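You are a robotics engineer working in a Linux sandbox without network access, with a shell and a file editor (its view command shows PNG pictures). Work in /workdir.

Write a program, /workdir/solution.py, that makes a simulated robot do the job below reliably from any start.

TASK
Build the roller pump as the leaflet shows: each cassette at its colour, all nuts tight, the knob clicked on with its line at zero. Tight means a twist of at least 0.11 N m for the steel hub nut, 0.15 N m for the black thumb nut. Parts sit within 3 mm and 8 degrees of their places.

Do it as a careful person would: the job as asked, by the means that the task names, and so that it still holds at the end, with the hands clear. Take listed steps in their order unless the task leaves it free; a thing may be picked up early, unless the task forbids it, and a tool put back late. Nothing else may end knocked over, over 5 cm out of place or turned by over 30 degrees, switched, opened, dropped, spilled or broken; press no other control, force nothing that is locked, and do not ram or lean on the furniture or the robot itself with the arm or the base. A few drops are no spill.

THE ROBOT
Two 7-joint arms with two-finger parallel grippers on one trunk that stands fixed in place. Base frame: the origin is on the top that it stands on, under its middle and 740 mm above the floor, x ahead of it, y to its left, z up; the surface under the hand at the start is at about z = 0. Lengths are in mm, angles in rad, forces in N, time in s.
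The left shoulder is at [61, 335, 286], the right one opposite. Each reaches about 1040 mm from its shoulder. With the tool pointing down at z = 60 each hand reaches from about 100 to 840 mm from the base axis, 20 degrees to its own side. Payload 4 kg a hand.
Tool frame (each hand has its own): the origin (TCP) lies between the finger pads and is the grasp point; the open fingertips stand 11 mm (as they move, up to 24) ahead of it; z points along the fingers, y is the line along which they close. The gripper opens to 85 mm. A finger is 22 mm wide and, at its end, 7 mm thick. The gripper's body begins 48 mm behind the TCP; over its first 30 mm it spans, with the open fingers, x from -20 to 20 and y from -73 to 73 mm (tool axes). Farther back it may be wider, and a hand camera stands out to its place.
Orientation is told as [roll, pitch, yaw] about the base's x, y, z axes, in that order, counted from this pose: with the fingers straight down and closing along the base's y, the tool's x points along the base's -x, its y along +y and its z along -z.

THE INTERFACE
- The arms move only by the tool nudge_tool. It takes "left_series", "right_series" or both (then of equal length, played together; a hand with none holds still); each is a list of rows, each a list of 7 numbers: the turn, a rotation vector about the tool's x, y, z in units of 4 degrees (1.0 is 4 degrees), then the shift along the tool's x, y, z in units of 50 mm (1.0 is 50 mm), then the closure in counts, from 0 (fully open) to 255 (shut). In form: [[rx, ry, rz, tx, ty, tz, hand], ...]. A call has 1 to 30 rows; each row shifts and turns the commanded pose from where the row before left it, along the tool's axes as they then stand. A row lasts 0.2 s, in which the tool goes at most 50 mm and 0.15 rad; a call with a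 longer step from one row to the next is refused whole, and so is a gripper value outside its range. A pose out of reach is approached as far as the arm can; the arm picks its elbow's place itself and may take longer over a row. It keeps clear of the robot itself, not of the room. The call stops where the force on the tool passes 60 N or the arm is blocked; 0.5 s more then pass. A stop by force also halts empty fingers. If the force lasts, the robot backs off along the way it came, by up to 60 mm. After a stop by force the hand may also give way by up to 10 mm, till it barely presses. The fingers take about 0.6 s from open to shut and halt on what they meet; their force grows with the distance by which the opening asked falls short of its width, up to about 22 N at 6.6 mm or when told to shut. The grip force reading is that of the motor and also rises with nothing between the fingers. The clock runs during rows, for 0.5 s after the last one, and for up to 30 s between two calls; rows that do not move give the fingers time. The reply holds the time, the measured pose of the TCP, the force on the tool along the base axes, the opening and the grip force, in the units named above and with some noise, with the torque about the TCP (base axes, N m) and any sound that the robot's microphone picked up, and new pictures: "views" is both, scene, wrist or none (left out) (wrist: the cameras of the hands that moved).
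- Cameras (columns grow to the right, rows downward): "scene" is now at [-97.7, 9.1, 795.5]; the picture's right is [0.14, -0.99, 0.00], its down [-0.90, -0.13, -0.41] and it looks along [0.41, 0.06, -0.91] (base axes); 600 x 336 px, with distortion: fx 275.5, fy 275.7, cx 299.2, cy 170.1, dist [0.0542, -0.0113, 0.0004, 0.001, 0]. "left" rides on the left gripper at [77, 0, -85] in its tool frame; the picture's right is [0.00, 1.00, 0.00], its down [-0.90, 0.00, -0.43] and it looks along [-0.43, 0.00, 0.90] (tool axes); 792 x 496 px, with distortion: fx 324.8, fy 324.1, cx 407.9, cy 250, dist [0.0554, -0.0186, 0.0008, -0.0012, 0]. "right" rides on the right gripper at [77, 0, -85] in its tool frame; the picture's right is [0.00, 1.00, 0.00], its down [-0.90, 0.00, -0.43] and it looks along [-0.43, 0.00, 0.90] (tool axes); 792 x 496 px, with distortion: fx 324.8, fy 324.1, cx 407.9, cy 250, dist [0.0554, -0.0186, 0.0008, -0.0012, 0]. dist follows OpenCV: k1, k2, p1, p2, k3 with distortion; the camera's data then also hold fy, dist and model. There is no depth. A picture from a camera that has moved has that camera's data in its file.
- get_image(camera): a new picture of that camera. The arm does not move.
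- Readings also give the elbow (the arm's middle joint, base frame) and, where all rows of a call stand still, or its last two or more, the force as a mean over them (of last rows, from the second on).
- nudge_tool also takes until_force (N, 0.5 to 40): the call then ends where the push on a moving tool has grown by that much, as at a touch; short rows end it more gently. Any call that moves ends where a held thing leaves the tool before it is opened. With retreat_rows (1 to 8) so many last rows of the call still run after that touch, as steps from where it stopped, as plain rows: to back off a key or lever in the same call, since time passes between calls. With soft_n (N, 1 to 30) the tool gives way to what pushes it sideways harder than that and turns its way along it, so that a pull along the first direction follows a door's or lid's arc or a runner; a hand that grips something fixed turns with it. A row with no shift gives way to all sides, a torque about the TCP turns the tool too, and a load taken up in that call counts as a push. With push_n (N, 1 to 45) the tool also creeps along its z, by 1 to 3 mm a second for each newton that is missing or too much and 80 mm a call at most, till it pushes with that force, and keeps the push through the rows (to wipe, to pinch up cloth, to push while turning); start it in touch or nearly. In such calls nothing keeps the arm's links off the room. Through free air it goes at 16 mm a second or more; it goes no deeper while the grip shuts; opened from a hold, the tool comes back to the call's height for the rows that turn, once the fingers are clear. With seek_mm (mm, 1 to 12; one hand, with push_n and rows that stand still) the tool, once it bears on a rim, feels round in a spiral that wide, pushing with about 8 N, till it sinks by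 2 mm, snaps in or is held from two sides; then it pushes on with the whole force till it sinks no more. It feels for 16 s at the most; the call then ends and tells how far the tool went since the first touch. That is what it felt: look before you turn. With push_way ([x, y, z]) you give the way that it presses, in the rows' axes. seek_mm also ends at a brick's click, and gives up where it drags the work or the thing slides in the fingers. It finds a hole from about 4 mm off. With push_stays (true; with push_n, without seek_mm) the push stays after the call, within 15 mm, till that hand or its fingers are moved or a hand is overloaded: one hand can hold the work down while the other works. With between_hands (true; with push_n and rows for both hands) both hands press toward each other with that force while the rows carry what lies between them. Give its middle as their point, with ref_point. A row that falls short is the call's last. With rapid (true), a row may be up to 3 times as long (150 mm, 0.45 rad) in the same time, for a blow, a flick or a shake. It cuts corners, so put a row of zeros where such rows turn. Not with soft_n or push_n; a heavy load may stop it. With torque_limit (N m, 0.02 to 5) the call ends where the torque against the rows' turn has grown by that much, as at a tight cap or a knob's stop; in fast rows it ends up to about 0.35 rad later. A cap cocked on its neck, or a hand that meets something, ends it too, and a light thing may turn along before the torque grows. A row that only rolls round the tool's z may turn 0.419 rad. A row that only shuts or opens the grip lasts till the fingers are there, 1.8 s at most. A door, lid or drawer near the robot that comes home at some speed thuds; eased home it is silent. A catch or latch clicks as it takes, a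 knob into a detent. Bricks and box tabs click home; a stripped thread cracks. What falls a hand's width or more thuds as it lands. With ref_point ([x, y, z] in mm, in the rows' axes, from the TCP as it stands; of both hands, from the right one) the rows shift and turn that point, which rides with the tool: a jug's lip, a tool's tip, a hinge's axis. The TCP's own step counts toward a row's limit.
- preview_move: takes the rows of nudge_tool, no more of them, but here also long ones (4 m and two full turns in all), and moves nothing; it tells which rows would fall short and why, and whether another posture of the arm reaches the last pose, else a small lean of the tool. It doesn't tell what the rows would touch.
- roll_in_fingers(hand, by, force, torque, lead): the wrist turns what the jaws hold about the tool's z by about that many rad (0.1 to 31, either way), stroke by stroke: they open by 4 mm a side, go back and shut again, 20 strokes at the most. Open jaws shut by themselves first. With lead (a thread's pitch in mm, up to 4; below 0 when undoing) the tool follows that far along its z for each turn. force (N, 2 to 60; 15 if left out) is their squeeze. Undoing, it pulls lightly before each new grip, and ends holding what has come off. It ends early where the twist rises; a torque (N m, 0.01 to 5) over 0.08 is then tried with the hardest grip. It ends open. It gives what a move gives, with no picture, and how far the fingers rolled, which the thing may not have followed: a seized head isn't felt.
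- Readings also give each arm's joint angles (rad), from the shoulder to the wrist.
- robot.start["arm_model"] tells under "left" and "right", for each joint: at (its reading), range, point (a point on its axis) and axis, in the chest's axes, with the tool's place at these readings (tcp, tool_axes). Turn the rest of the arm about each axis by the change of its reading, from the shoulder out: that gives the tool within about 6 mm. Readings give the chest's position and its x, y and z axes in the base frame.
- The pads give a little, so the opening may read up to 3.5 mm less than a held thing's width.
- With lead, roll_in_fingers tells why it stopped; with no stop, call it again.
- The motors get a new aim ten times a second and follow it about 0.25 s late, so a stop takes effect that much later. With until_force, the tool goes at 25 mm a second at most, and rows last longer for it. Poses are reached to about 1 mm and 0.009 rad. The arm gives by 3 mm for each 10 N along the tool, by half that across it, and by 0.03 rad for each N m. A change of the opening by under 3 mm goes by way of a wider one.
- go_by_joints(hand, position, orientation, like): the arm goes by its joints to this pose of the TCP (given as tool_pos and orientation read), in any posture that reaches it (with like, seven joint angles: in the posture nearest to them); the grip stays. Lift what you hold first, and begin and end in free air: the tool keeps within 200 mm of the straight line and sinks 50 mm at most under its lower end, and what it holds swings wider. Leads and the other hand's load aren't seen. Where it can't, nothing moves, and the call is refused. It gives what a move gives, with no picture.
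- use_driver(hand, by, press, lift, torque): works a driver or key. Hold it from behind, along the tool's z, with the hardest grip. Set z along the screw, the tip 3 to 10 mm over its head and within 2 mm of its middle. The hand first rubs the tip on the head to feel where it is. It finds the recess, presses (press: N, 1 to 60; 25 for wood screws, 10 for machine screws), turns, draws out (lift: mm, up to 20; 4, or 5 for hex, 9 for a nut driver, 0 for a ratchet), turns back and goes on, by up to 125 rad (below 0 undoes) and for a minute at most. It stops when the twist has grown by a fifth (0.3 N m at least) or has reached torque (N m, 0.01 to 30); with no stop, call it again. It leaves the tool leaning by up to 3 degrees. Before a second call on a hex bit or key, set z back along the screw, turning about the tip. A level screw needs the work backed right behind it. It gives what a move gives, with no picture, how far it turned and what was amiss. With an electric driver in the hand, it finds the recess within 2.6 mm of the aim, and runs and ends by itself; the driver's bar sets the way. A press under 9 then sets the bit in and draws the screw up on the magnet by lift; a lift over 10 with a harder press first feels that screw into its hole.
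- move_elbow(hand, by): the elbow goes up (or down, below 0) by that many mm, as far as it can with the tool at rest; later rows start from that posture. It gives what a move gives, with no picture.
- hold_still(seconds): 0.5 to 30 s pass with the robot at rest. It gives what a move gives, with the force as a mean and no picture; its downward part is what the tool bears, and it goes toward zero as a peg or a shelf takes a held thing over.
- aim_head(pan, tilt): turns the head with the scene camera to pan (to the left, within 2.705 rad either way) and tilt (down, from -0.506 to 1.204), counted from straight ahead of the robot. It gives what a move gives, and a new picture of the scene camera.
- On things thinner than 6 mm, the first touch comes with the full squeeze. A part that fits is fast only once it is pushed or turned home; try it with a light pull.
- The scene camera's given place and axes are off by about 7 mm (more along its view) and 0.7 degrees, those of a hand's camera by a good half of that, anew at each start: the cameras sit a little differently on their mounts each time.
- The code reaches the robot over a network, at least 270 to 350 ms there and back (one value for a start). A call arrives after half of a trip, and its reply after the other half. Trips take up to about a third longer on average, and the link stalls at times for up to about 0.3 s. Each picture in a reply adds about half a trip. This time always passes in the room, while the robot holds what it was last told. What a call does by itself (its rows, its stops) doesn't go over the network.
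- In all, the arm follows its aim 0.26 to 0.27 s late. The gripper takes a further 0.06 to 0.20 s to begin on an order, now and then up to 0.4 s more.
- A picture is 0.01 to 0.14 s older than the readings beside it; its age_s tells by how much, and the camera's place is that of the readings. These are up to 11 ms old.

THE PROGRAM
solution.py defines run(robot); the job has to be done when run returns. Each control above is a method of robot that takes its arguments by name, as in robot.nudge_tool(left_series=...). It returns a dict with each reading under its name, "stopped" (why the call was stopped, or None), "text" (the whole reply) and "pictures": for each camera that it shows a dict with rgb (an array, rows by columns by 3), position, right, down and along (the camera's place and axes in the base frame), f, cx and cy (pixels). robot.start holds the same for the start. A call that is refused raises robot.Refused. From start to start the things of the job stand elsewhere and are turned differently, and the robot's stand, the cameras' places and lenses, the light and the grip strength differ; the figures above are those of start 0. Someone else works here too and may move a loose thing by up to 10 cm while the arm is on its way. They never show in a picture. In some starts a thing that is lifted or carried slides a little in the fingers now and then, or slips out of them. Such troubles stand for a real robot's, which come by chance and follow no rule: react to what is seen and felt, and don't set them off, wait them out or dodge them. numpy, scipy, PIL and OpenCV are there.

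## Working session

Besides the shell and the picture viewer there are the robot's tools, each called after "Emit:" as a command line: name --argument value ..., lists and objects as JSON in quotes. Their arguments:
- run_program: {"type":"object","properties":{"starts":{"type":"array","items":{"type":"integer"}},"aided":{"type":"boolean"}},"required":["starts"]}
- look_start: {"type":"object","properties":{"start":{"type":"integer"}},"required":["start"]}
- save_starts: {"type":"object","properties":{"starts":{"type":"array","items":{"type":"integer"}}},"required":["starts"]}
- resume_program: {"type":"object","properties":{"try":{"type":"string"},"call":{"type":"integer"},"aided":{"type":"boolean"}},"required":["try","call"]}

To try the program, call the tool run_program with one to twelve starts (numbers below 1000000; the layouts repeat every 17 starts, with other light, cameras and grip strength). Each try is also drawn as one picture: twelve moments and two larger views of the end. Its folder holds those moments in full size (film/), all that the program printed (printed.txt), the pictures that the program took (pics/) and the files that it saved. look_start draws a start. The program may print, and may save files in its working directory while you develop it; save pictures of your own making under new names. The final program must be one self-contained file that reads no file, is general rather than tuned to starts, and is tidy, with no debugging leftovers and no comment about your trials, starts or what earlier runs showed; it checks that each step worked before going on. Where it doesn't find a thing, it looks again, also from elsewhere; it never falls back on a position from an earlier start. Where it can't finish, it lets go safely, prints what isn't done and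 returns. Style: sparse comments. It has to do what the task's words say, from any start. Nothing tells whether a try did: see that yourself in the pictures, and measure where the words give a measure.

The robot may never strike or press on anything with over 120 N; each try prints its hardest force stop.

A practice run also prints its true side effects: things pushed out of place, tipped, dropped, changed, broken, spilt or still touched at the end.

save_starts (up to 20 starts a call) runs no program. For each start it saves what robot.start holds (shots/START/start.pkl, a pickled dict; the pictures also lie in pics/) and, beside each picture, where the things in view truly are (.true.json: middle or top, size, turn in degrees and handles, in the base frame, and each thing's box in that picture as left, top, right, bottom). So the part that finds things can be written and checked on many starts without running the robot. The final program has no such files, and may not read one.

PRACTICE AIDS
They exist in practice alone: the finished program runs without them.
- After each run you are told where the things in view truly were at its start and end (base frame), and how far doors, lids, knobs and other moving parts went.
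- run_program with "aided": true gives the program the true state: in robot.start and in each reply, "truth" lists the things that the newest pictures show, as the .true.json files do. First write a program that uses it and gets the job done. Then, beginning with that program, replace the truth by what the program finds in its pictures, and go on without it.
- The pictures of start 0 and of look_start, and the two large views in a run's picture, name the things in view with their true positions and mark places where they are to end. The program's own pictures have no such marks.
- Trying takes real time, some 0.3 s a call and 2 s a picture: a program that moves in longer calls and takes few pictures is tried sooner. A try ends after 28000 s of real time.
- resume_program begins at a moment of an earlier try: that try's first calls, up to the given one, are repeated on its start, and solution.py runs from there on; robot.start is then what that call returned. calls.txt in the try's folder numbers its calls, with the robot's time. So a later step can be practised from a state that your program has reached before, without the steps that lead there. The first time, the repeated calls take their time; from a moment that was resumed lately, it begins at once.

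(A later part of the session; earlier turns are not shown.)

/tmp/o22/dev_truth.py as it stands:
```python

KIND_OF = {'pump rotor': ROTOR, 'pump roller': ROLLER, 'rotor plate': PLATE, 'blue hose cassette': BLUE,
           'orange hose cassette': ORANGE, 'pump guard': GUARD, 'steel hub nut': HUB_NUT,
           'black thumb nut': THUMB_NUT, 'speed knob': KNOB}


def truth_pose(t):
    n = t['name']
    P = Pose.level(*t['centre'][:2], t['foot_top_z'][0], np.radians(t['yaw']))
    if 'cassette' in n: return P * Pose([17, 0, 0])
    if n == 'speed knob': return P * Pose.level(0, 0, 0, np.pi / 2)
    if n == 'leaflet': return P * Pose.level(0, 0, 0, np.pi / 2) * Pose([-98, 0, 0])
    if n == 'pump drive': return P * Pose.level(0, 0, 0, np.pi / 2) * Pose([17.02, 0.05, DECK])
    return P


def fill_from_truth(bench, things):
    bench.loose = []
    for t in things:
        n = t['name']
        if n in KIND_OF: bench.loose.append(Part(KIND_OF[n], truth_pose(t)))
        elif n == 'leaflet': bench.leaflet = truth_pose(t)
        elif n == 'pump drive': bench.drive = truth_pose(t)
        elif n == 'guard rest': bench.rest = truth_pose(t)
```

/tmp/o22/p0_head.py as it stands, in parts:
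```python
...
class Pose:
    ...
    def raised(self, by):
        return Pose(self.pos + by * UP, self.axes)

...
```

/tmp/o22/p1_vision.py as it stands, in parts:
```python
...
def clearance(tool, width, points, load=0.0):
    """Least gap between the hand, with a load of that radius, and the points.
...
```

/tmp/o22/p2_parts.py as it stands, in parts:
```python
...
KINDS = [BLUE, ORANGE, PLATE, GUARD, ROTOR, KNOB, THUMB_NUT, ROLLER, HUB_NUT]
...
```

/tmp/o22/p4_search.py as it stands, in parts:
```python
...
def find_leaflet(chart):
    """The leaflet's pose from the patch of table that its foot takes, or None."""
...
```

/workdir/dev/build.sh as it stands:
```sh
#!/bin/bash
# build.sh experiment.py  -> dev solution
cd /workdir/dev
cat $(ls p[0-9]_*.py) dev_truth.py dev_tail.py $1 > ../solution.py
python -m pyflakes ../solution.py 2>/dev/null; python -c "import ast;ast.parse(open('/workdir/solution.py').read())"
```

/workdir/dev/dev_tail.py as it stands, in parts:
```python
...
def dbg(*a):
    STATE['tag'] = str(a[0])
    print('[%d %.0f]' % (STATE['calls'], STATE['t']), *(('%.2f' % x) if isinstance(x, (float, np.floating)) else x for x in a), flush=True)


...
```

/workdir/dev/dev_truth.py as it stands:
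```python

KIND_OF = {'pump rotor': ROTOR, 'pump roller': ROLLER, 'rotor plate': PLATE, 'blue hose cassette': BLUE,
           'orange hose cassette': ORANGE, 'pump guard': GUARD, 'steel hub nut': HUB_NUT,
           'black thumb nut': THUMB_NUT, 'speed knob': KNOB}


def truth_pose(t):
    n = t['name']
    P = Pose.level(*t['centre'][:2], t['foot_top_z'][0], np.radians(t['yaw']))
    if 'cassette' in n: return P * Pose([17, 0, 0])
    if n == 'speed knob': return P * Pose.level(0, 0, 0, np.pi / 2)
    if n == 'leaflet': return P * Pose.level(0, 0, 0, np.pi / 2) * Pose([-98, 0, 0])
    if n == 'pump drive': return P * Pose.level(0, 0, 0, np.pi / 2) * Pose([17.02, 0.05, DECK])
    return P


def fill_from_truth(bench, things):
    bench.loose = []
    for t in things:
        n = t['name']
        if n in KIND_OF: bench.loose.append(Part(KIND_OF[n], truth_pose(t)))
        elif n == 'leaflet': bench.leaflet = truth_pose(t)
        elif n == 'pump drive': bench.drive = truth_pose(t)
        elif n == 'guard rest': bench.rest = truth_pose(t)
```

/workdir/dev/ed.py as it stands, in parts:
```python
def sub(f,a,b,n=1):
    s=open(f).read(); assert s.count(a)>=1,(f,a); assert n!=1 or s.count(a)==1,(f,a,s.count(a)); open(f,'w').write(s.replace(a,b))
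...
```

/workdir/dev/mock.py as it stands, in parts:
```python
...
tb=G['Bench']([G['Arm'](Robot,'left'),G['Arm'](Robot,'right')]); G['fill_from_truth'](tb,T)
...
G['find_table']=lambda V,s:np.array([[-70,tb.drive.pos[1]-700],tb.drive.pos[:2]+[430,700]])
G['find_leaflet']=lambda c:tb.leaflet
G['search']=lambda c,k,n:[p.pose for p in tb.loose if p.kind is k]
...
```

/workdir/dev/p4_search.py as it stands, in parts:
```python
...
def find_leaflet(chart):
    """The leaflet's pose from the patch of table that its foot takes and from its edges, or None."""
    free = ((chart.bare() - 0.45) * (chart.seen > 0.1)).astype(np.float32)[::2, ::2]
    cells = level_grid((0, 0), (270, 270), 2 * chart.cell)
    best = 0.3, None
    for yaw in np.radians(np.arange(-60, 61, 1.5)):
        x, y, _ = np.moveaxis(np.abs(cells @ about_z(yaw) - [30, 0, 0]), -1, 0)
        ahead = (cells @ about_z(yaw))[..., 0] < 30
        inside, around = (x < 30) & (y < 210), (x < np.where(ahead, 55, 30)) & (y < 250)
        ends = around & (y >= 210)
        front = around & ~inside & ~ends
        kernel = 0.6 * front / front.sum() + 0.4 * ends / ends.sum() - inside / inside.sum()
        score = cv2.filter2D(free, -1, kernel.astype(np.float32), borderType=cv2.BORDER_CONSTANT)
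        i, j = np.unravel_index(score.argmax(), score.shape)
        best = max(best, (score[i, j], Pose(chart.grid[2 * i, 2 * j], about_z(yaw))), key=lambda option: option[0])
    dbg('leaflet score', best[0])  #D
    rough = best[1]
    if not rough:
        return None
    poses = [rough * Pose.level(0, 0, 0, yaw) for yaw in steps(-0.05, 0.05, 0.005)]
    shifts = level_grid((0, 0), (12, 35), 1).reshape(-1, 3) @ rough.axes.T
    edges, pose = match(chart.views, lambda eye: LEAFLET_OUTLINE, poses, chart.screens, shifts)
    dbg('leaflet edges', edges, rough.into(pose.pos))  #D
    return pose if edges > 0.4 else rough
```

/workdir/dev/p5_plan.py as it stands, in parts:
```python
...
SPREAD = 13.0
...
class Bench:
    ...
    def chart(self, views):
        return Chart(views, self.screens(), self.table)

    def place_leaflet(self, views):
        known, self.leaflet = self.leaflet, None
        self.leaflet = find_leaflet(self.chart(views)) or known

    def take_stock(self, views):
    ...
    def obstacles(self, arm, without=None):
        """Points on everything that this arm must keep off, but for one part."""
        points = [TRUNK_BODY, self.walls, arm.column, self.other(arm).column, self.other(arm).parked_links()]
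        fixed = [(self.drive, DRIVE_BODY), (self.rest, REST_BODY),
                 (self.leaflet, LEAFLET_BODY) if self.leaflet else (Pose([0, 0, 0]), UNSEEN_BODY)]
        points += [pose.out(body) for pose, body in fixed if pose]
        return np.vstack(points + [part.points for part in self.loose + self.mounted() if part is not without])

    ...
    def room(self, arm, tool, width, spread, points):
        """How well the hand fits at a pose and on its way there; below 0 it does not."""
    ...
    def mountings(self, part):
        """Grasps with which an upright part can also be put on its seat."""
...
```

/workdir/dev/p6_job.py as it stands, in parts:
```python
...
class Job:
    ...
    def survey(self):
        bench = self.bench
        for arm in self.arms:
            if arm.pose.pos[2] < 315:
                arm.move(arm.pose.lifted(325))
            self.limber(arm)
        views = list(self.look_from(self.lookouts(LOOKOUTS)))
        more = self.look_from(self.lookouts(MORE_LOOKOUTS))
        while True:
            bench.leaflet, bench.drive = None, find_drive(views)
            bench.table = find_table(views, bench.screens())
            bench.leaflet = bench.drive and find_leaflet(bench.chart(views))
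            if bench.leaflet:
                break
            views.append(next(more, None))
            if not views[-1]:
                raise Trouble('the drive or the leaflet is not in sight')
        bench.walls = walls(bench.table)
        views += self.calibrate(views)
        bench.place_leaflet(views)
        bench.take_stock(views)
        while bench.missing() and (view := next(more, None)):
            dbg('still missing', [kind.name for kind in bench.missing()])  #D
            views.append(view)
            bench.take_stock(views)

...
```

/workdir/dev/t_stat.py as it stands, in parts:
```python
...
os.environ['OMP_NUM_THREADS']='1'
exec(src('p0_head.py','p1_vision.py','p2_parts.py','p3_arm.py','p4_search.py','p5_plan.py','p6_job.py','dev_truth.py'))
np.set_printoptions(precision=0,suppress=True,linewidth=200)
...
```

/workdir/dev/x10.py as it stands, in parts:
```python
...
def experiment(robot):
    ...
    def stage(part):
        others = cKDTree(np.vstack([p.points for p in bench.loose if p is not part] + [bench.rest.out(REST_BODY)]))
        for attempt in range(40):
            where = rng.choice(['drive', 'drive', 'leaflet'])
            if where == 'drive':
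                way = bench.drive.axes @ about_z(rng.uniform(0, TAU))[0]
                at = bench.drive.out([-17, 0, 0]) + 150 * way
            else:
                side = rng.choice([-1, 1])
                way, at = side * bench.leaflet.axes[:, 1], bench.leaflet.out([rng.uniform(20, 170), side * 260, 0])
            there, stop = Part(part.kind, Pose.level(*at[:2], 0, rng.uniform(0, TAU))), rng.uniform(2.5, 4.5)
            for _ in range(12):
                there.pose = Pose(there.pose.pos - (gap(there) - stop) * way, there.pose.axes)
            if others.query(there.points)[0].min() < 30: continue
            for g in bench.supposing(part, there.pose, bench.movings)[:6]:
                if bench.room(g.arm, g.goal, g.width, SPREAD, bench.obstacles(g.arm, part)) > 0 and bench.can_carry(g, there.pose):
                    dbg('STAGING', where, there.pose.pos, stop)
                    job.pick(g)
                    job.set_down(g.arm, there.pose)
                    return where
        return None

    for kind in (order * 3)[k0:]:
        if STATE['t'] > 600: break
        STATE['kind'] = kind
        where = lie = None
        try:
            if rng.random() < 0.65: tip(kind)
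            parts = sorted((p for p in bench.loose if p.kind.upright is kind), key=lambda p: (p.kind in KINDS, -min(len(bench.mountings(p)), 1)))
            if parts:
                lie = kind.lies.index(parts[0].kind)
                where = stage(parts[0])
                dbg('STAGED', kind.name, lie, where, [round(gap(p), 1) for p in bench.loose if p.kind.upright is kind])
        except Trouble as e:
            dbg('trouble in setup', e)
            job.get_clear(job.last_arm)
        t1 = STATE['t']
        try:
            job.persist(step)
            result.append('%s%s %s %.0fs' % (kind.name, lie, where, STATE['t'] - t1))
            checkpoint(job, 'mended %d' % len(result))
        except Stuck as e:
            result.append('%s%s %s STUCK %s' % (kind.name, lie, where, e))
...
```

```bash
cd /workdir/dev; export OMP_NUM_THREADS=1 OPENBLAS_NUM_THREADS=1; python - <<'EOF'
from ed import *
sub('p4_search.py','''    """The leaflet's pose from the patch of table that its foot takes and from its edges, or None."""''','''    """The leaflet's pose from the patch of table that its foot takes, or None; and whether its edges confirm it."""''')
sub('p4_search.py','''    if not rough:
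        return None
    poses''','''    if not rough:
        return None, False
    poses''')
sub('p4_search.py','    return pose if edges > 0.4 else rough','    return (pose, True) if edges > 0.42 else (rough, False)')
sub('p5_plan.py','''        self.leaflet = find_leaflet(self.chart(views)) or known
''','''        pose, confirmed = find_leaflet(self.chart(views))
        self.leaflet = pose if confirmed or not known else known
''')
sub('p6_job.py','''            bench.leaflet = bench.drive and find_leaflet(bench.chart(views))
''','''            if bench.drive:
                bench.place_leaflet(views)
''')
sub('mock.py',"G['find_leaflet']=lambda c:tb.leaflet","G['find_leaflet']=lambda c:(tb.leaflet,True)")
sub('x10.py',"-min(len(bench.mountings(p)), 1)))","p.kind in KINDS and -min(len(bench.mountings(p)), 1)))")
sub('x10.py',"if bench.room(g.arm, g.goal, g.width, SPREAD, bench.obstacles(g.arm, part)) > 0 and","if min(clearance((there.pose * g.tool).raised(z), g.width, bench.obstacles(g.arm, part)) for z in (10, 25, 50, 90)) > 2 and bench.room(g.arm, g.goal, g.width, SPREAD, bench.obstacles(g.arm, part)) > 0 and")
sub('x10.py',"except Trouble as e:\n            dbg('trouble in setup'","except (Trouble, robot.Refused) as e:\n            dbg('trouble in setup'")
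EOF
./build.sh x7.py; python mock.py 9 | tail -3; for d in ../runs/029_start52*; do echo $d; grep "STAG\|Trying\|trouble\|mended" $d/dbg.txt | cut -c1-130; done | head -70
```

```text
open: []
cpu 11.18563723564148 t 502.99999999999466 lifts 7
../runs/029_start520
[36 93] STAGING leaflet [ 526.11 -386.49    0.  ] 3.15
[52 133] STAGED thumb nut 0 leaflet [np.float64(269.3), np.float64(3.0)]
[69 158] CHECKPOINT mended 1
[74 170] trouble in setup the roller is not where it was
[83 187] CHECKPOINT mended 2
../runs/029_start521
[35 87] STAGING drive [232.18 -34.76   0.  ] 3.86
[53 136] STAGED thumb nut 0 drive [np.float64(152.1), np.float64(4.8)]
[70 162] CHECKPOINT mended 1
[90 199] STAGING drive [ 408.58 -102.47    0.  ] 3.36
[96 218] trouble in setup the roller is not where it was
[118 279] CHECKPOINT mended 2
[118 279] STAGING drive [231.77 -54.31   0.  ] 4.03
[123 296] trouble in setup the hub nut is not where it was
[132 316] CHECKPOINT mended 3
[153 356] STAGING drive [299.14  41.45   0.  ] 4.09
[176 409] STAGED roller 0 drive [np.float64(144.5), np.float64(184.9), np.float64(143.3), np.float64(3.2)]
Trying again: no free way for the right hand
[200 454] CHECKPOINT mended 4
[200 454] STAGING drive [ 388.01 -146.82    0.  ] 4.21
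[218 496] STAGED knob 0 drive [np.float64(5.6)]
[235 522] CHECKPOINT mended 5
../runs/029_start522
[33 82] STAGING drive [ 413.69 -113.87    0.  ] 3.46
[50 123] STAGED hub nut 0 drive [np.float64(3.0)]
[71 158] CHECKPOINT mended 1
[89 188] STAGING drive [ 237.47 -135.19    0.  ] 3.29
[106 217] STAGED roller 0 drive [np.float64(99.7), np.float64(96.6), np.float64(148.4), np.float64(3.9)]
[122 247] CHECKPOINT mended 2
../runs/029_start523
../runs/029_start524
../runs/029_start525
[53 122] STAGING drive [235.3  -91.51   0.  ] 4.25
[69 154] STAGED roller 0 drive [np.float64(207.7), np.float64(55.6), np.float64(216.8), np.float64(3.7)]
[84 181] CHECKPOINT mended 1
[106 224] STAGING leaflet [460.   232.52   0.  ] 4.40
[123 260] STAGED knob 0 leaflet [np.float64(4.0)]
[139 285] CHECKPOINT mended 2
../runs/029_start526
[56 142] STAGING leaflet [529.15   6.44   0.  ] 4.28
[60 154] trouble in setup the knob is not where it was
[69 171] CHECKPOINT mended 1
[69 171] STAGING leaflet [ 538.34 -447.8     0.  ] 2.98
[85 210] STAGED thumb nut 0 leaflet [np.float64(179.0), np.float64(4.0)]
[100 235] CHECKPOINT mended 2
[121 274] STAGING drive [ 329.01 -109.51    0.  ] 3.19
[139 310] STAGED roller 0 drive [np.float64(253.8), np.float64(41.8), np.float64(227.1), np.float64(4.8)]
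[155 337] CHECKPOINT mended 3
../runs/029_start527
../runs/029_start528
../runs/029_start529
[52 133] STAGING leaflet [ 464.29 -127.2     0.  ] 3.91
[70 171] STAGED roller 0 leaflet [np.float64(159.4), np.float64(194.8), np.float64(193.7), np.float64(3.9)]
[86 204] CHECKPOINT mended 1
[111 254] STAGING leaflet [ 573.68 -562.09    0.  ] 3.17
[121 280] trouble in setup the right hand fell short of its aim
[134 303] CHECKPOINT mended 2
[153 343] STAGING drive [ 241.83 -110.98    0.  ] 3.65
[166 373] trouble in setup the right hand was stopped: stopped in row 1 (right hand): the held thing left the tool; the commanded 
[191 419] CHECKPOINT mended 3
```

```bash
cd /workdir/dev; for d in 520 521 526; do grep -B3 -A7 "is not where\|no free way" ../runs/029_start$d/dbg.txt | grep -v "move_elbow" | cut -c1-140; echo ==; done | head -64
```

```text
[69 158] pick roller 0 [271.7  -78.08   0.  ] right 10.60 14.70 [-0.  0.] 139.95
[72 167] sight [0.19 0.08 0.  ] -0.00 0.79 0.73
[74 170] close [-0.34 -1.3   0.  ] 0.00 0.06
[74 170] trouble in setup the roller is not where it was
[79 178] suspect roller [361.85 -84.42   0.  ]
[83 187]   upright 0.81 0.68
[83 187] inspected roller roller 0 [361.95 -83.93   0.  ] -0.00 0.78 0.68 True
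[83 187]    truth ([362.0, -84.0, 9.0], 0)
[83 187] CHECKPOINT mended 2
[83 187] pick hub nut 0 [366.56 -41.03   0.  ] right 14.02 24 [ 0. -0.] 163.30
==
[94 215] sight [ 0.03 -0.21  0.  ] -0.00 0.78 0.75
[96 218] close [-0.3   0.26  0.  ] -0.00 0.01
[96 218] trouble in setup the roller is not where it was
[105 243] suspect roller [300.23  83.79  -0.  ]
[109 254] inspected roller roller 1 [307.64  87.69   0.  ] 84.59 0.10 0.04 False
[109 254]    truth ([247.0, 182.0, 9.0], 0)
[114 267] suspect roller [314.32 274.17  -0.  ]
[118 279]   upright 0.76 0.92
[118 279] inspected roller roller 0 [314.19 273.89   0.  ] -0.00 0.81 0.92 True
[118 279]    truth ([314.0, 274.0, 9.0], 0)
--
[118 279] pick hub nut 0 [428.02 202.21   0.  ] right -11.21 24 [ 12.   -20.78] 31.69
[121 294] sight [-1.57 -0.64  0.  ] -0.00 0.40 0.90
[123 296] close [ 0.29  0.5  -0.  ] 0.00 0.49
[123 296] trouble in setup the hub nut is not where it was
[128 307] suspect hub nut [428.08 202.3   -0.  ]
[132 316]   upright 0.69 0.90
[132 316] inspected hub nut hub nut 0 [428.13 202.14  -0.  ] 0.00 0.72 0.90 True
[132 316]    truth ([428.0, 202.0, 7.0], 0)
[132 316] CHECKPOINT mended 3
[132 316] pick roller 0 [318.81 227.4   -0.  ] left 10.76 14.70 [0. 0.] 203.38
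[135 326] sight [ 0.07 -0.23  0.  ] -0.00 0.73 0.82
--
[190 437] shut 14.60 [0.21 0.18 0.43] [-0.11 -0.07  0.77]
[190 437] held [-1.63  0.02 31.82] [-0.27 -0.02  0.17] [-0.   -0.84 -0.  ] 0.61
[191 439] risk inf [ 1.14  0.87 -0.03  1.19  0.18  1.47  0.35]
Trying again: no free way for the right hand
[191 439]   at right [299.5  92.4 124.4] [-24.01   0.12] 14.60 [ 0.1  0.2 -0.1]
[196 446] in hand [0.13 0.06 0.13] [0.   0.04 0.  ] 0.77
   <198 nudge_tool> stopped in row 8 (right hand): the force on the tool changed by as much as was asked; the commanded pose now lies on the
[198 450] set down [252.5 102.5   0. ] [-0.84  0.42  0.19] [0.8 0.4 1.2]
[200 454] CHECKPOINT mended 4
[200 454] STAGING drive [ 388.01 -146.82    0.  ] 4.21
[200 454] pick knob 0 [475.44 266.5    0.  ] right -4.14 26 [ 19.18 -14.42] 182.56
==
[56 142] pick knob 0 [448.84 232.6   -0.  ] left 3.55 26 [-9.87 34.62] 159.61
[58 152] sight [-0.94 -0.82 -0.  ] 0.68 0.70 0.16
[60 154] close [ 0.07 -0.57  0.  ] 0.10 0.07
[60 154] trouble in setup the knob is not where it was
[65 163] suspect knob [400.95 284.12  -0.  ]
[69 171]   upright 0.66 0.98
[69 171] inspected knob knob 0 [400.75 284.65  -0.  ] 59.67 0.74 0.98 True
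[69 171]    truth ([401.0, 284.0, 9.0], 0)
[69 171] CHECKPOINT mended 1
[69 171] STAGING leaflet [ 538.34 -447.8     0.  ] 2.98
[69 171] pick thumb nut 0 [ 376.81 -549.66   -0.  ] right 1.81 24 [ 31.18 -18.  ] 239.75
==
```

```bash
cd /workdir/dev; ./build.sh x10.py; mkdir -p old32; cp p[0-9]_*.py old32/
```

```text
(no output)
```

Emit:
run_program --starts '[530,531,532,533,534,535,536,537]' --aided true

```text
start 530: the program ran to its end; ended at 654 s after 315 calls; force stops 0; side effects: none; picture: runs/032_start530/film.png
truly, at the start (base frame, mm): pump rotor middle [369.0, 409.0, 16.0], turned 10.0 degrees; pump roller middle [281.0, 181.0, 9.0], turned -63.0 degrees; pump roller middle [197.0, 294.0, 9.0], turned -71.0 degrees; pump roller middle [217.0, 251.0, 9.0], turned -94.0 degrees; pump roller middle [216.0, 149.0, 9.0], turned -58.0 degrees; rotor plate middle [125.0, 209.0, 7.0], turned 121.0 degrees; blue hose cassette middle [80.0, -125.0, 18.0], turned -137.0 degrees; orange hose cassette middle [196.0, -351.0, 18.0], turned 16.0 degrees; pump guard middle [299.0, -250.0, 16.0], turned -103.0 degrees; steel hub nut middle [384.0, 198.0, 7.0], turned -107.0 degrees; black thumb nut middle [280.0, -356.0, 7.0], turned 165.0 degrees; black thumb nut middle [483.0, -374.0, 7.0], turned -156.0 degrees; speed knob middle [395.0, 253.0, 9.0], turned -18.0 degrees; pump drive middle [323.0, 0.0, 54.0], turned -90.0 degrees; leaflet middle [599.0, -48.0, 133.0], turned -105.0 degrees; guard rest middle [299.0, -250.0, 7.0], turned -103.0 degrees
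truly, at the end (base frame, mm): pump rotor middle [369.0, 409.0, 16.0], turned 10.0 degrees; pump roller middle [280.0, 180.0, 9.0], turned -63.0 degrees; pump roller middle [197.0, 294.0, 9.0], turned -71.0 degrees; pump roller middle [326.0, 225.0, 9.0], turned -34.0 degrees; pump roller middle [400.0, -152.0, 9.0], turned 49.0 degrees; rotor plate middle [125.0, 209.0, 7.0], turned 121.0 degrees; blue hose cassette middle [80.0, -125.0, 18.0], turned -137.0 degrees; orange hose cassette middle [196.0, -351.0, 18.0], turned 16.0 degrees; pump guard middle [299.0, -250.0, 16.0], turned -103.0 degrees; steel hub nut middle [176.0, 50.0, 7.0], turned -35.0 degrees; black thumb nut middle [280.0, -356.0, 7.0], turned 165.0 degrees; black thumb nut middle [445.0, -316.0, 7.0], turned -164.0 degrees; speed knob middle [450.0, 126.0, 9.0], turned 142.0 degrees; leaflet middle [599.0, -48.0, 133.0], turned -105.0 degrees
['knob0 drive 26s', 'thumb nut3 drive 100s', 'roller0 drive 33s', 'hub nut0 drive 42s', 'roller0 None 12s']

start 531: the program ran to its end; ended at 691 s after 313 calls; force stops 0; side effects: none; picture: runs/032_start531/film.png
truly, at the start (base frame, mm): pump rotor middle [392.0, 178.0, 16.0], turned 116.0 degrees; pump roller middle [129.0, 172.0, 9.0], turned -19.0 degrees; pump roller middle [203.0, 44.0, 9.0], turned -119.0 degrees; pump roller middle [318.0, 4.0, 9.0], turned 40.0 degrees; rotor plate middle [128.0, -104.0, 7.0], turned 115.0 degrees; blue hose cassette middle [105.0, -220.0, 18.0], turned -70.0 degrees; orange hose cassette middle [188.0, -351.0, 18.0], turned 78.0 degrees; pump guard middle [341.0, -343.0, 16.0], turned -99.0 degrees; steel hub nut middle [232.0, 4.0, 7.0], turned -96.0 degrees; black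 thumb nut middle [218.0, -426.0, 7.0], turned -65.0 degrees; black thumb nut middle [488.0, -382.0, 7.0], turned -120.0 degrees; speed knob middle [328.0, 264.0, 9.0], turned 11.0 degrees; leaflet middle [536.0, -110.0, 133.0], turned -101.0 degrees; guard rest middle [341.0, -343.0, 7.0], turned -99.0 degrees; pump drive middle [273.0, -150.0, 54.0], turned -90.0 degrees
truly, at the end (base frame, mm): pump rotor middle [392.0, 178.0, 16.0], turned 116.0 degrees; pump roller middle [385.0, -580.0, 9.0], turned -90.0 degrees; pump roller middle [129.0, 172.0, 9.0], turned -19.0 degrees; pump roller middle [530.0, 345.0, 9.0], turned 48.0 degrees; pump roller middle [315.0, -4.0, 9.0], turned 24.0 degrees; rotor plate middle [128.0, -104.0, 7.0], turned 115.0 degrees; blue hose cassette middle [105.0, -220.0, 18.0], turned -70.0 degrees; orange hose cassette middle [188.0, -351.0, 18.0], turned 78.0 degrees; pump guard middle [341.0, -343.0, 16.0], turned -99.0 degrees; steel hub nut middle [233.0, 3.0, 7.0], turned -90.0 degrees; black thumb nut middle [218.0, -426.0, 7.0], turned -65.0 degrees; black thumb nut middle [457.0, -486.0, 7.0], turned 122.0 degrees; speed knob middle [328.0, 264.0, 9.0], turned 11.0 degrees; leaflet middle [536.0, -110.0, 133.0], turned -101.0 degrees; guard rest middle [341.0, -343.0, 7.0], turned -99.0 degrees
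['thumb nut0 None 132s', 'roller1 None 95s', 'hub nut0 None 12s', 'roller1 None 104s']

start 532: the program ran to its end; ended at 651 s after 282 calls; force stops 0; side effects: none; picture: runs/032_start532/film.png
truly, at the start (base frame, mm): pump rotor middle [316.0, 393.0, 16.0], turned -3.0 degrees; pump roller middle [262.0, 220.0, 9.0], turned -4.0 degrees; pump roller middle [207.0, 276.0, 9.0], turned -29.0 degrees; pump roller middle [364.0, 237.0, 9.0], turned 16.0 degrees; pump roller middle [428.0, 324.0, 9.0], turned -175.0 degrees; rotor plate middle [170.0, -25.0, 7.0], turned -132.0 degrees; blue hose cassette middle [49.0, -200.0, 18.0], turned -23.0 degrees; orange hose cassette middle [254.0, -378.0, 18.0], turned 6.0 degrees; pump guard middle [337.0, -199.0, 16.0], turned -76.0 degrees; steel hub nut middle [411.0, 244.0, 7.0], turned 134.0 degrees; black thumb nut middle [392.0, -329.0, 7.0], turned 177.0 degrees; black thumb nut middle [479.0, -412.0, 7.0], turned 144.0 degrees; speed knob middle [486.0, 257.0, 9.0], turned -126.0 degrees; pump drive middle [323.0, 0.0, 54.0], turned -90.0 degrees; leaflet middle [579.0, -91.0, 133.0], turned -72.0 degrees; guard rest middle [337.0, -199.0, 7.0], turned -76.0 degrees
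truly, at the end (base frame, mm): pump rotor middle [316.0, 393.0, 16.0], turned -3.0 degrees; pump roller middle [207.0, 276.0, 9.0], turned -29.0 degrees; pump roller middle [177.0, 79.0, 9.0], turned -145.0 degrees; rotor plate middle [170.0, -25.0, 7.0], turned -132.0 degrees; blue hose cassette middle [49.0, -200.0, 18.0], turned -23.0 degrees; orange hose cassette middle [254.0, -378.0, 18.0], turned 6.0 degrees; pump guard middle [337.0, -199.0, 16.0], turned -76.0 degrees; steel hub nut middle [326.0, 153.0, 7.0], turned -14.0 degrees; black thumb nut middle [430.0, -209.0, 7.0], turned -59.0 degrees; black thumb nut middle [479.0, -412.0, 7.0], turned 144.0 degrees; speed knob middle [394.0, -462.0, 9.0], turned 166.0 degrees; leaflet middle [579.0, -91.0, 133.0], turned -72.0 degrees
['hub nut0 drive 28s', 'roller0 drive 39s', 'knob1 drive 55s', 'thumb nut3 drive 105s']

start 533: the program ran to its end; ended at 631 s after 235 calls; force stops 0; side effects: none; picture: runs/032_start533/film.png
truly, at the start (base frame, mm): pump rotor middle [300.0, 285.0, 16.0], turned -77.0 degrees; pump roller middle [319.0, 60.0, 9.0], turned -11.0 degrees; pump roller middle [264.0, 73.0, 9.0], turned -42.0 degrees; rotor plate middle [191.0, 0.0, 7.0], turned -137.0 degrees; blue hose cassette middle [174.0, -332.0, 18.0], turned -120.0 degrees; orange hose cassette middle [-6.0, -449.0, 18.0], turned 27.0 degrees; pump guard middle [315.0, -323.0, 16.0], turned -71.0 degrees; steel hub nut middle [402.0, 117.0, 7.0], turned 15.0 degrees; black thumb nut middle [239.0, -511.0, 7.0], turned 41.0 degrees; black thumb nut middle [294.0, -453.0, 7.0], turned 0.0 degrees; speed knob middle [430.0, 212.0, 9.0], turned 178.0 degrees; leaflet middle [506.0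, -212.0, 133.0], turned -92.0 degrees; pump drive middle [273.0, -150.0, 54.0], turned -90.0 degrees; guard rest middle [315.0, -323.0, 7.0], turned -71.0 degrees
truly, at the end (base frame, mm): pump rotor middle [300.0, 285.0, 16.0], turned -77.0 degrees; pump roller middle [103.0, -128.0, 9.0], turned 139.0 degrees; pump roller middle [121.0, 128.0, 9.0], turned 72.0 degrees; pump roller middle [319.0, 60.0, 9.0], turned -11.0 degrees; pump roller middle [335.0, 144.0, 9.0], turned -43.0 degrees; rotor plate middle [191.0, 0.0, 7.0], turned -137.0 degrees; blue hose cassette middle [174.0, -332.0, 18.0], turned -120.0 degrees; orange hose cassette middle [-6.0, -449.0, 18.0], turned 27.0 degrees; pump guard middle [315.0, -323.0, 16.0], turned -71.0 degrees; steel hub nut middle [355.0, 4.0, 7.0], turned 114.0 degrees; black thumb nut middle [239.0, -511.0, 7.0], turned 41.0 degrees; black thumb nut middle [293.0, -453.0, 7.0], turned 0.0 degrees; speed knob middle [67.0, -648.0, 9.0], turned 48.0 degrees; leaflet middle [542.0, -209.0, 133.0], turned -84.0 degrees
['hub nut0 drive 25s', 'rollerNone None 11s', 'knob0 leaflet 386s']

start 534: the program ran to its end; ended at 695 s after 319 calls; force stops 0; side effects: none; picture: runs/032_start534/film.png
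truly, at the start (base frame, mm): pump rotor middle [132.0, 158.0, 16.0], turned -25.0 degrees; pump roller middle [69.0, 164.0, 9.0], turned -78.0 degrees; pump roller middle [106.0, 249.0, 9.0], turned -46.0 degrees; pump roller middle [273.0, 230.0, 9.0], turned 14.0 degrees; pump roller middle [274.0, 155.0, 9.0], turned 99.0 degrees; rotor plate middle [386.0, 319.0, 7.0], turned 21.0 degrees; blue hose cassette middle [267.0, -207.0, 18.0], turned 22.0 degrees; orange hose cassette middle [92.0, -210.0, 18.0], turned -24.0 degrees; pump guard middle [405.0, -212.0, 16.0], turned -93.0 degrees; steel hub nut middle [265.0, 115.0, 7.0], turned 119.0 degrees; black thumb nut middle [296.0, -304.0, 7.0], turned 94.0 degrees; black thumb nut middle [486.0, -271.0, 7.0], turned 121.0 degrees; speed knob middle [317.0, 353.0, 9.0], turned 94.0 degrees; pump drive middle [323.0, 0.0, 54.0], turned -90.0 degrees; leaflet middle [547.0, 103.0, 133.0], turned -91.0 degrees; guard rest middle [405.0, -212.0, 7.0], turned -93.0 degrees
truly, at the end (base frame, mm): pump rotor middle [132.0, 158.0, 16.0], turned -25.0 degrees; pump roller middle [500.0, -165.0, 9.0], turned -167.0 degrees; pump roller middle [106.0, 249.0, 9.0], turned -46.0 degrees; pump roller middle [176.0, 61.0, 9.0], turned 52.0 degrees; pump roller middle [274.0, 156.0, 9.0], turned 80.0 degrees; rotor plate middle [386.0, 319.0, 7.0], turned 21.0 degrees; blue hose cassette middle [267.0, -207.0, 18.0], turned 22.0 degrees; orange hose cassette middle [92.0, -210.0, 18.0], turned -24.0 degrees; pump guard middle [405.0, -212.0, 16.0], turned -93.0 degrees; steel hub nut middle [575.0, 385.0, 7.0], turned 125.0 degrees; black thumb nut middle [296.0, -304.0, 7.0], turned 94.0 degrees; black thumb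 nut middle [521.0, -277.0, 7.0], turned 13.0 degrees; speed knob middle [151.0, -66.0, 9.0], turned 114.0 degrees; leaflet middle [587.0, 90.0, 133.0], turned -101.0 degrees; guard rest middle [405.0, -212.0, 7.0], turned -93.0 degrees
['hub nut0 leaflet 23s', 'roller0 drive 36s', 'knob0 drive 28s', 'thumb nut3 drive 153s', 'roller0 drive 32s']

start 535: the program ran to its end; ended at 609 s after 287 calls; force stops 0; side effects: none; picture: runs/032_start535/film.png
truly, at the start (base frame, mm): pump rotor middle [130.0, -54.0, 16.0], turned 62.0 degrees; pump roller middle [92.0, 136.0, 9.0], turned 163.0 degrees; pump roller middle [124.0, 263.0, 9.0], turned 15.0 degrees; pump roller middle [264.0, 79.0, 9.0], turned -117.0 degrees; pump roller middle [286.0, 183.0, 9.0], turned -120.0 degrees; rotor plate middle [382.0, 277.0, 7.0], turned 119.0 degrees; blue hose cassette middle [205.0, -203.0, 18.0], turned 83.0 degrees; orange hose cassette middle [85.0, -213.0, 18.0], turned 72.0 degrees; pump guard middle [312.0, -240.0, 16.0], turned -85.0 degrees; steel hub nut middle [221.0, 135.0, 7.0], turned 155.0 degrees; black thumb nut middle [247.0, -318.0, 7.0], turned -20.0 degrees; black thumb nut middle [340.0, -380.0, 7.0], turned 175.0 degrees; speed knob middle [305.0, 237.0, 9.0], turned 178.0 degrees; leaflet middle [520.0, -77.0, 133.0], turned -73.0 degrees; pump drive middle [273.0, -50.0, 54.0], turned -90.0 degrees; guard rest middle [312.0, -240.0, 7.0], turned -85.0 degrees
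truly, at the end (base frame, mm): pump rotor middle [130.0, -54.0, 16.0], turned 62.0 degrees; pump roller middle [92.0, 136.0, 9.0], turned 163.0 degrees; pump roller middle [124.0, 263.0, 9.0], turned 15.0 degrees; pump roller middle [327.0, 440.0, 9.0], turned 113.0 degrees; pump roller middle [531.0, 223.0, 9.0], turned 101.0 degrees; rotor plate middle [382.0, 277.0, 7.0], turned 119.0 degrees; blue hose cassette middle [205.0, -203.0, 18.0], turned 83.0 degrees; orange hose cassette middle [85.0, -213.0, 18.0], turned 72.0 degrees; pump guard middle [312.0, -240.0, 16.0], turned -85.0 degrees; steel hub nut middle [408.0, -249.0, 7.0], turned -109.0 degrees; black thumb nut middle [247.0, -318.0, 7.0], turned -20.0 degrees; black thumb nut middle [455.0, 225.0, 7.0], turned 112.0 degrees; speed knob middle [408.0, 175.0, 9.0], turned 169.0 degrees; leaflet middle [520.0, -77.0, 133.0], turned -73.0 degrees
['knob0 leaflet 24s', 'thumb nut0 drive 26s', 'roller0 leaflet 23s', 'hub nut0 drive 38s', 'roller1 None 70s']

start 536: the program ran to its end; ended at 872 s after 411 calls; force stops 0; side effects: none; picture: runs/032_start536/film.png
truly, at the start (base frame, mm): pump rotor middle [298.0, -20.0, 16.0], turned -31.0 degrees; pump roller middle [233.0, -32.0, 9.0], turned -10.0 degrees; pump roller middle [183.0, 117.0, 9.0], turned -163.0 degrees; pump roller middle [281.0, 95.0, 9.0], turned 139.0 degrees; pump roller middle [278.0, 175.0, 9.0], turned 62.0 degrees; rotor plate middle [133.0, 3.0, 7.0], turned 83.0 degrees; blue hose cassette middle [275.0, -377.0, 18.0], turned 135.0 degrees; pump guard middle [373.0, -403.0, 16.0], turned -93.0 degrees; steel hub nut middle [380.0, 46.0, 7.0], turned -106.0 degrees; black thumb nut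 middle [321.0, -529.0, 7.0], turned -145.0 degrees; black thumb nut middle [474.0, -485.0, 7.0], turned 152.0 degrees; speed knob middle [433.0, 168.0, 9.0], turned -108.0 degrees; leaflet middle [564.0, -191.0, 133.0], turned -77.0 degrees; pump drive middle [323.0, -200.0, 54.0], turned -90.0 degrees; guard rest middle [373.0, -403.0, 7.0], turned -93.0 degrees
truly, at the end (base frame, mm): pump rotor middle [297.0, -20.0, 16.0], turned -30.0 degrees; pump roller middle [233.0, -33.0, 9.0], turned 18.0 degrees; pump roller middle [183.0, 117.0, 9.0], turned -163.0 degrees; pump roller middle [176.0, -74.0, 9.0], turned 131.0 degrees; pump roller middle [278.0, 175.0, 9.0], turned 62.0 degrees; rotor plate middle [133.0, 3.0, 7.0], turned 83.0 degrees; blue hose cassette middle [275.0, -377.0, 18.0], turned 135.0 degrees; orange hose cassette middle [132.0, -470.0, 18.0], turned 139.0 degrees; pump guard middle [373.0, -403.0, 16.0], turned -93.0 degrees; steel hub nut middle [518.0, 291.0, 7.0], turned 75.0 degrees; black thumb nut middle [274.0, -523.0, 7.0], turned 17.0 degrees; black thumb nut middle [474.0, -485.0, 7.0], turned 152.0 degrees; speed knob middle [419.0, 191.0, 9.0], turned -102.0 degrees; leaflet middle [564.0, -191.0, 133.0], turned -77.0 degrees; guard rest middle [373.0, -403.0, 7.0], turned -93.0 degrees; pump drive middle [323.0, -200.0, 54.0], turned -90.0 degrees
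['knob2 None 180s', 'thumb nut0 drive 57s', 'roller0 drive 23s', 'hub nut3 drive 202s']

start 537: the program ran to its end; ended at 785 s after 384 calls; force stops 0; side effects: none; picture: runs/032_start537/film.png
truly, at the start (base frame, mm): pump rotor middle [376.0, 248.0, 16.0], turned 108.0 degrees; pump roller middle [252.0, -31.0, 9.0], turned 38.0 degrees; pump roller middle [272.0, -78.0, 9.0], turned 99.0 degrees; pump roller middle [301.0, 24.0, 9.0], turned 179.0 degrees; rotor plate middle [150.0, 14.0, 7.0], turned -164.0 degrees; blue hose cassette middle [127.0, -217.0, 18.0], turned 63.0 degrees; orange hose cassette middle [179.0, -370.0, 18.0], turned -42.0 degrees; pump guard middle [293.0, -393.0, 16.0], turned -72.0 degrees; steel hub nut middle [366.0, -41.0, 7.0], turned 76.0 degrees; black thumb nut middle [224.0, -561.0, 7.0], turned -77.0 degrees; black thumb nut middle [410.0, -581.0, 7.0], turned 5.0 degrees; speed knob middle [568.0, 133.0, 9.0], turned 69.0 degrees; leaflet middle [593.0, -167.0, 133.0], turned -98.0 degrees; pump drive middle [323.0, -200.0, 54.0], turned -90.0 degrees; guard rest middle [293.0, -393.0, 7.0], turned -72.0 degrees
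truly, at the end (base frame, mm): pump rotor middle [376.0, 248.0, 16.0], turned 108.0 degrees; pump roller middle [252.0, -31.0, 9.0], turned 38.0 degrees; pump roller middle [89.0, 25.0, 9.0], turned -133.0 degrees; pump roller middle [273.0, -79.0, 9.0], turned 77.0 degrees; pump roller middle [201.0, -72.0, 9.0], turned -142.0 degrees; rotor plate middle [150.0, 14.0, 7.0], turned -164.0 degrees; blue hose cassette middle [127.0, -217.0, 18.0], turned 63.0 degrees; orange hose cassette middle [179.0, -370.0, 18.0], turned -42.0 degrees; pump guard middle [293.0, -393.0, 16.0], turned -72.0 degrees; steel hub nut middle [477.0, 115.0, 7.0], turned 27.0 degrees; black thumb nut middle [224.0, -561.0, 7.0], turned -77.0 degrees; black thumb nut middle [451.0, -23.0, 7.0], turned -116.0 degrees; speed knob middle [397.0, 116.0, 9.0], turned -16.0 degrees; leaflet middle [593.0, -167.0, 133.0], turned -98.0 degrees; pump drive middle [323.0, -200.0, 54.0], turned -90.0 degrees
['knobNone None 221s', 'thumb nut0 drive 24s', 'roller0 drive 26s', 'hub nut3 drive 102s']
```

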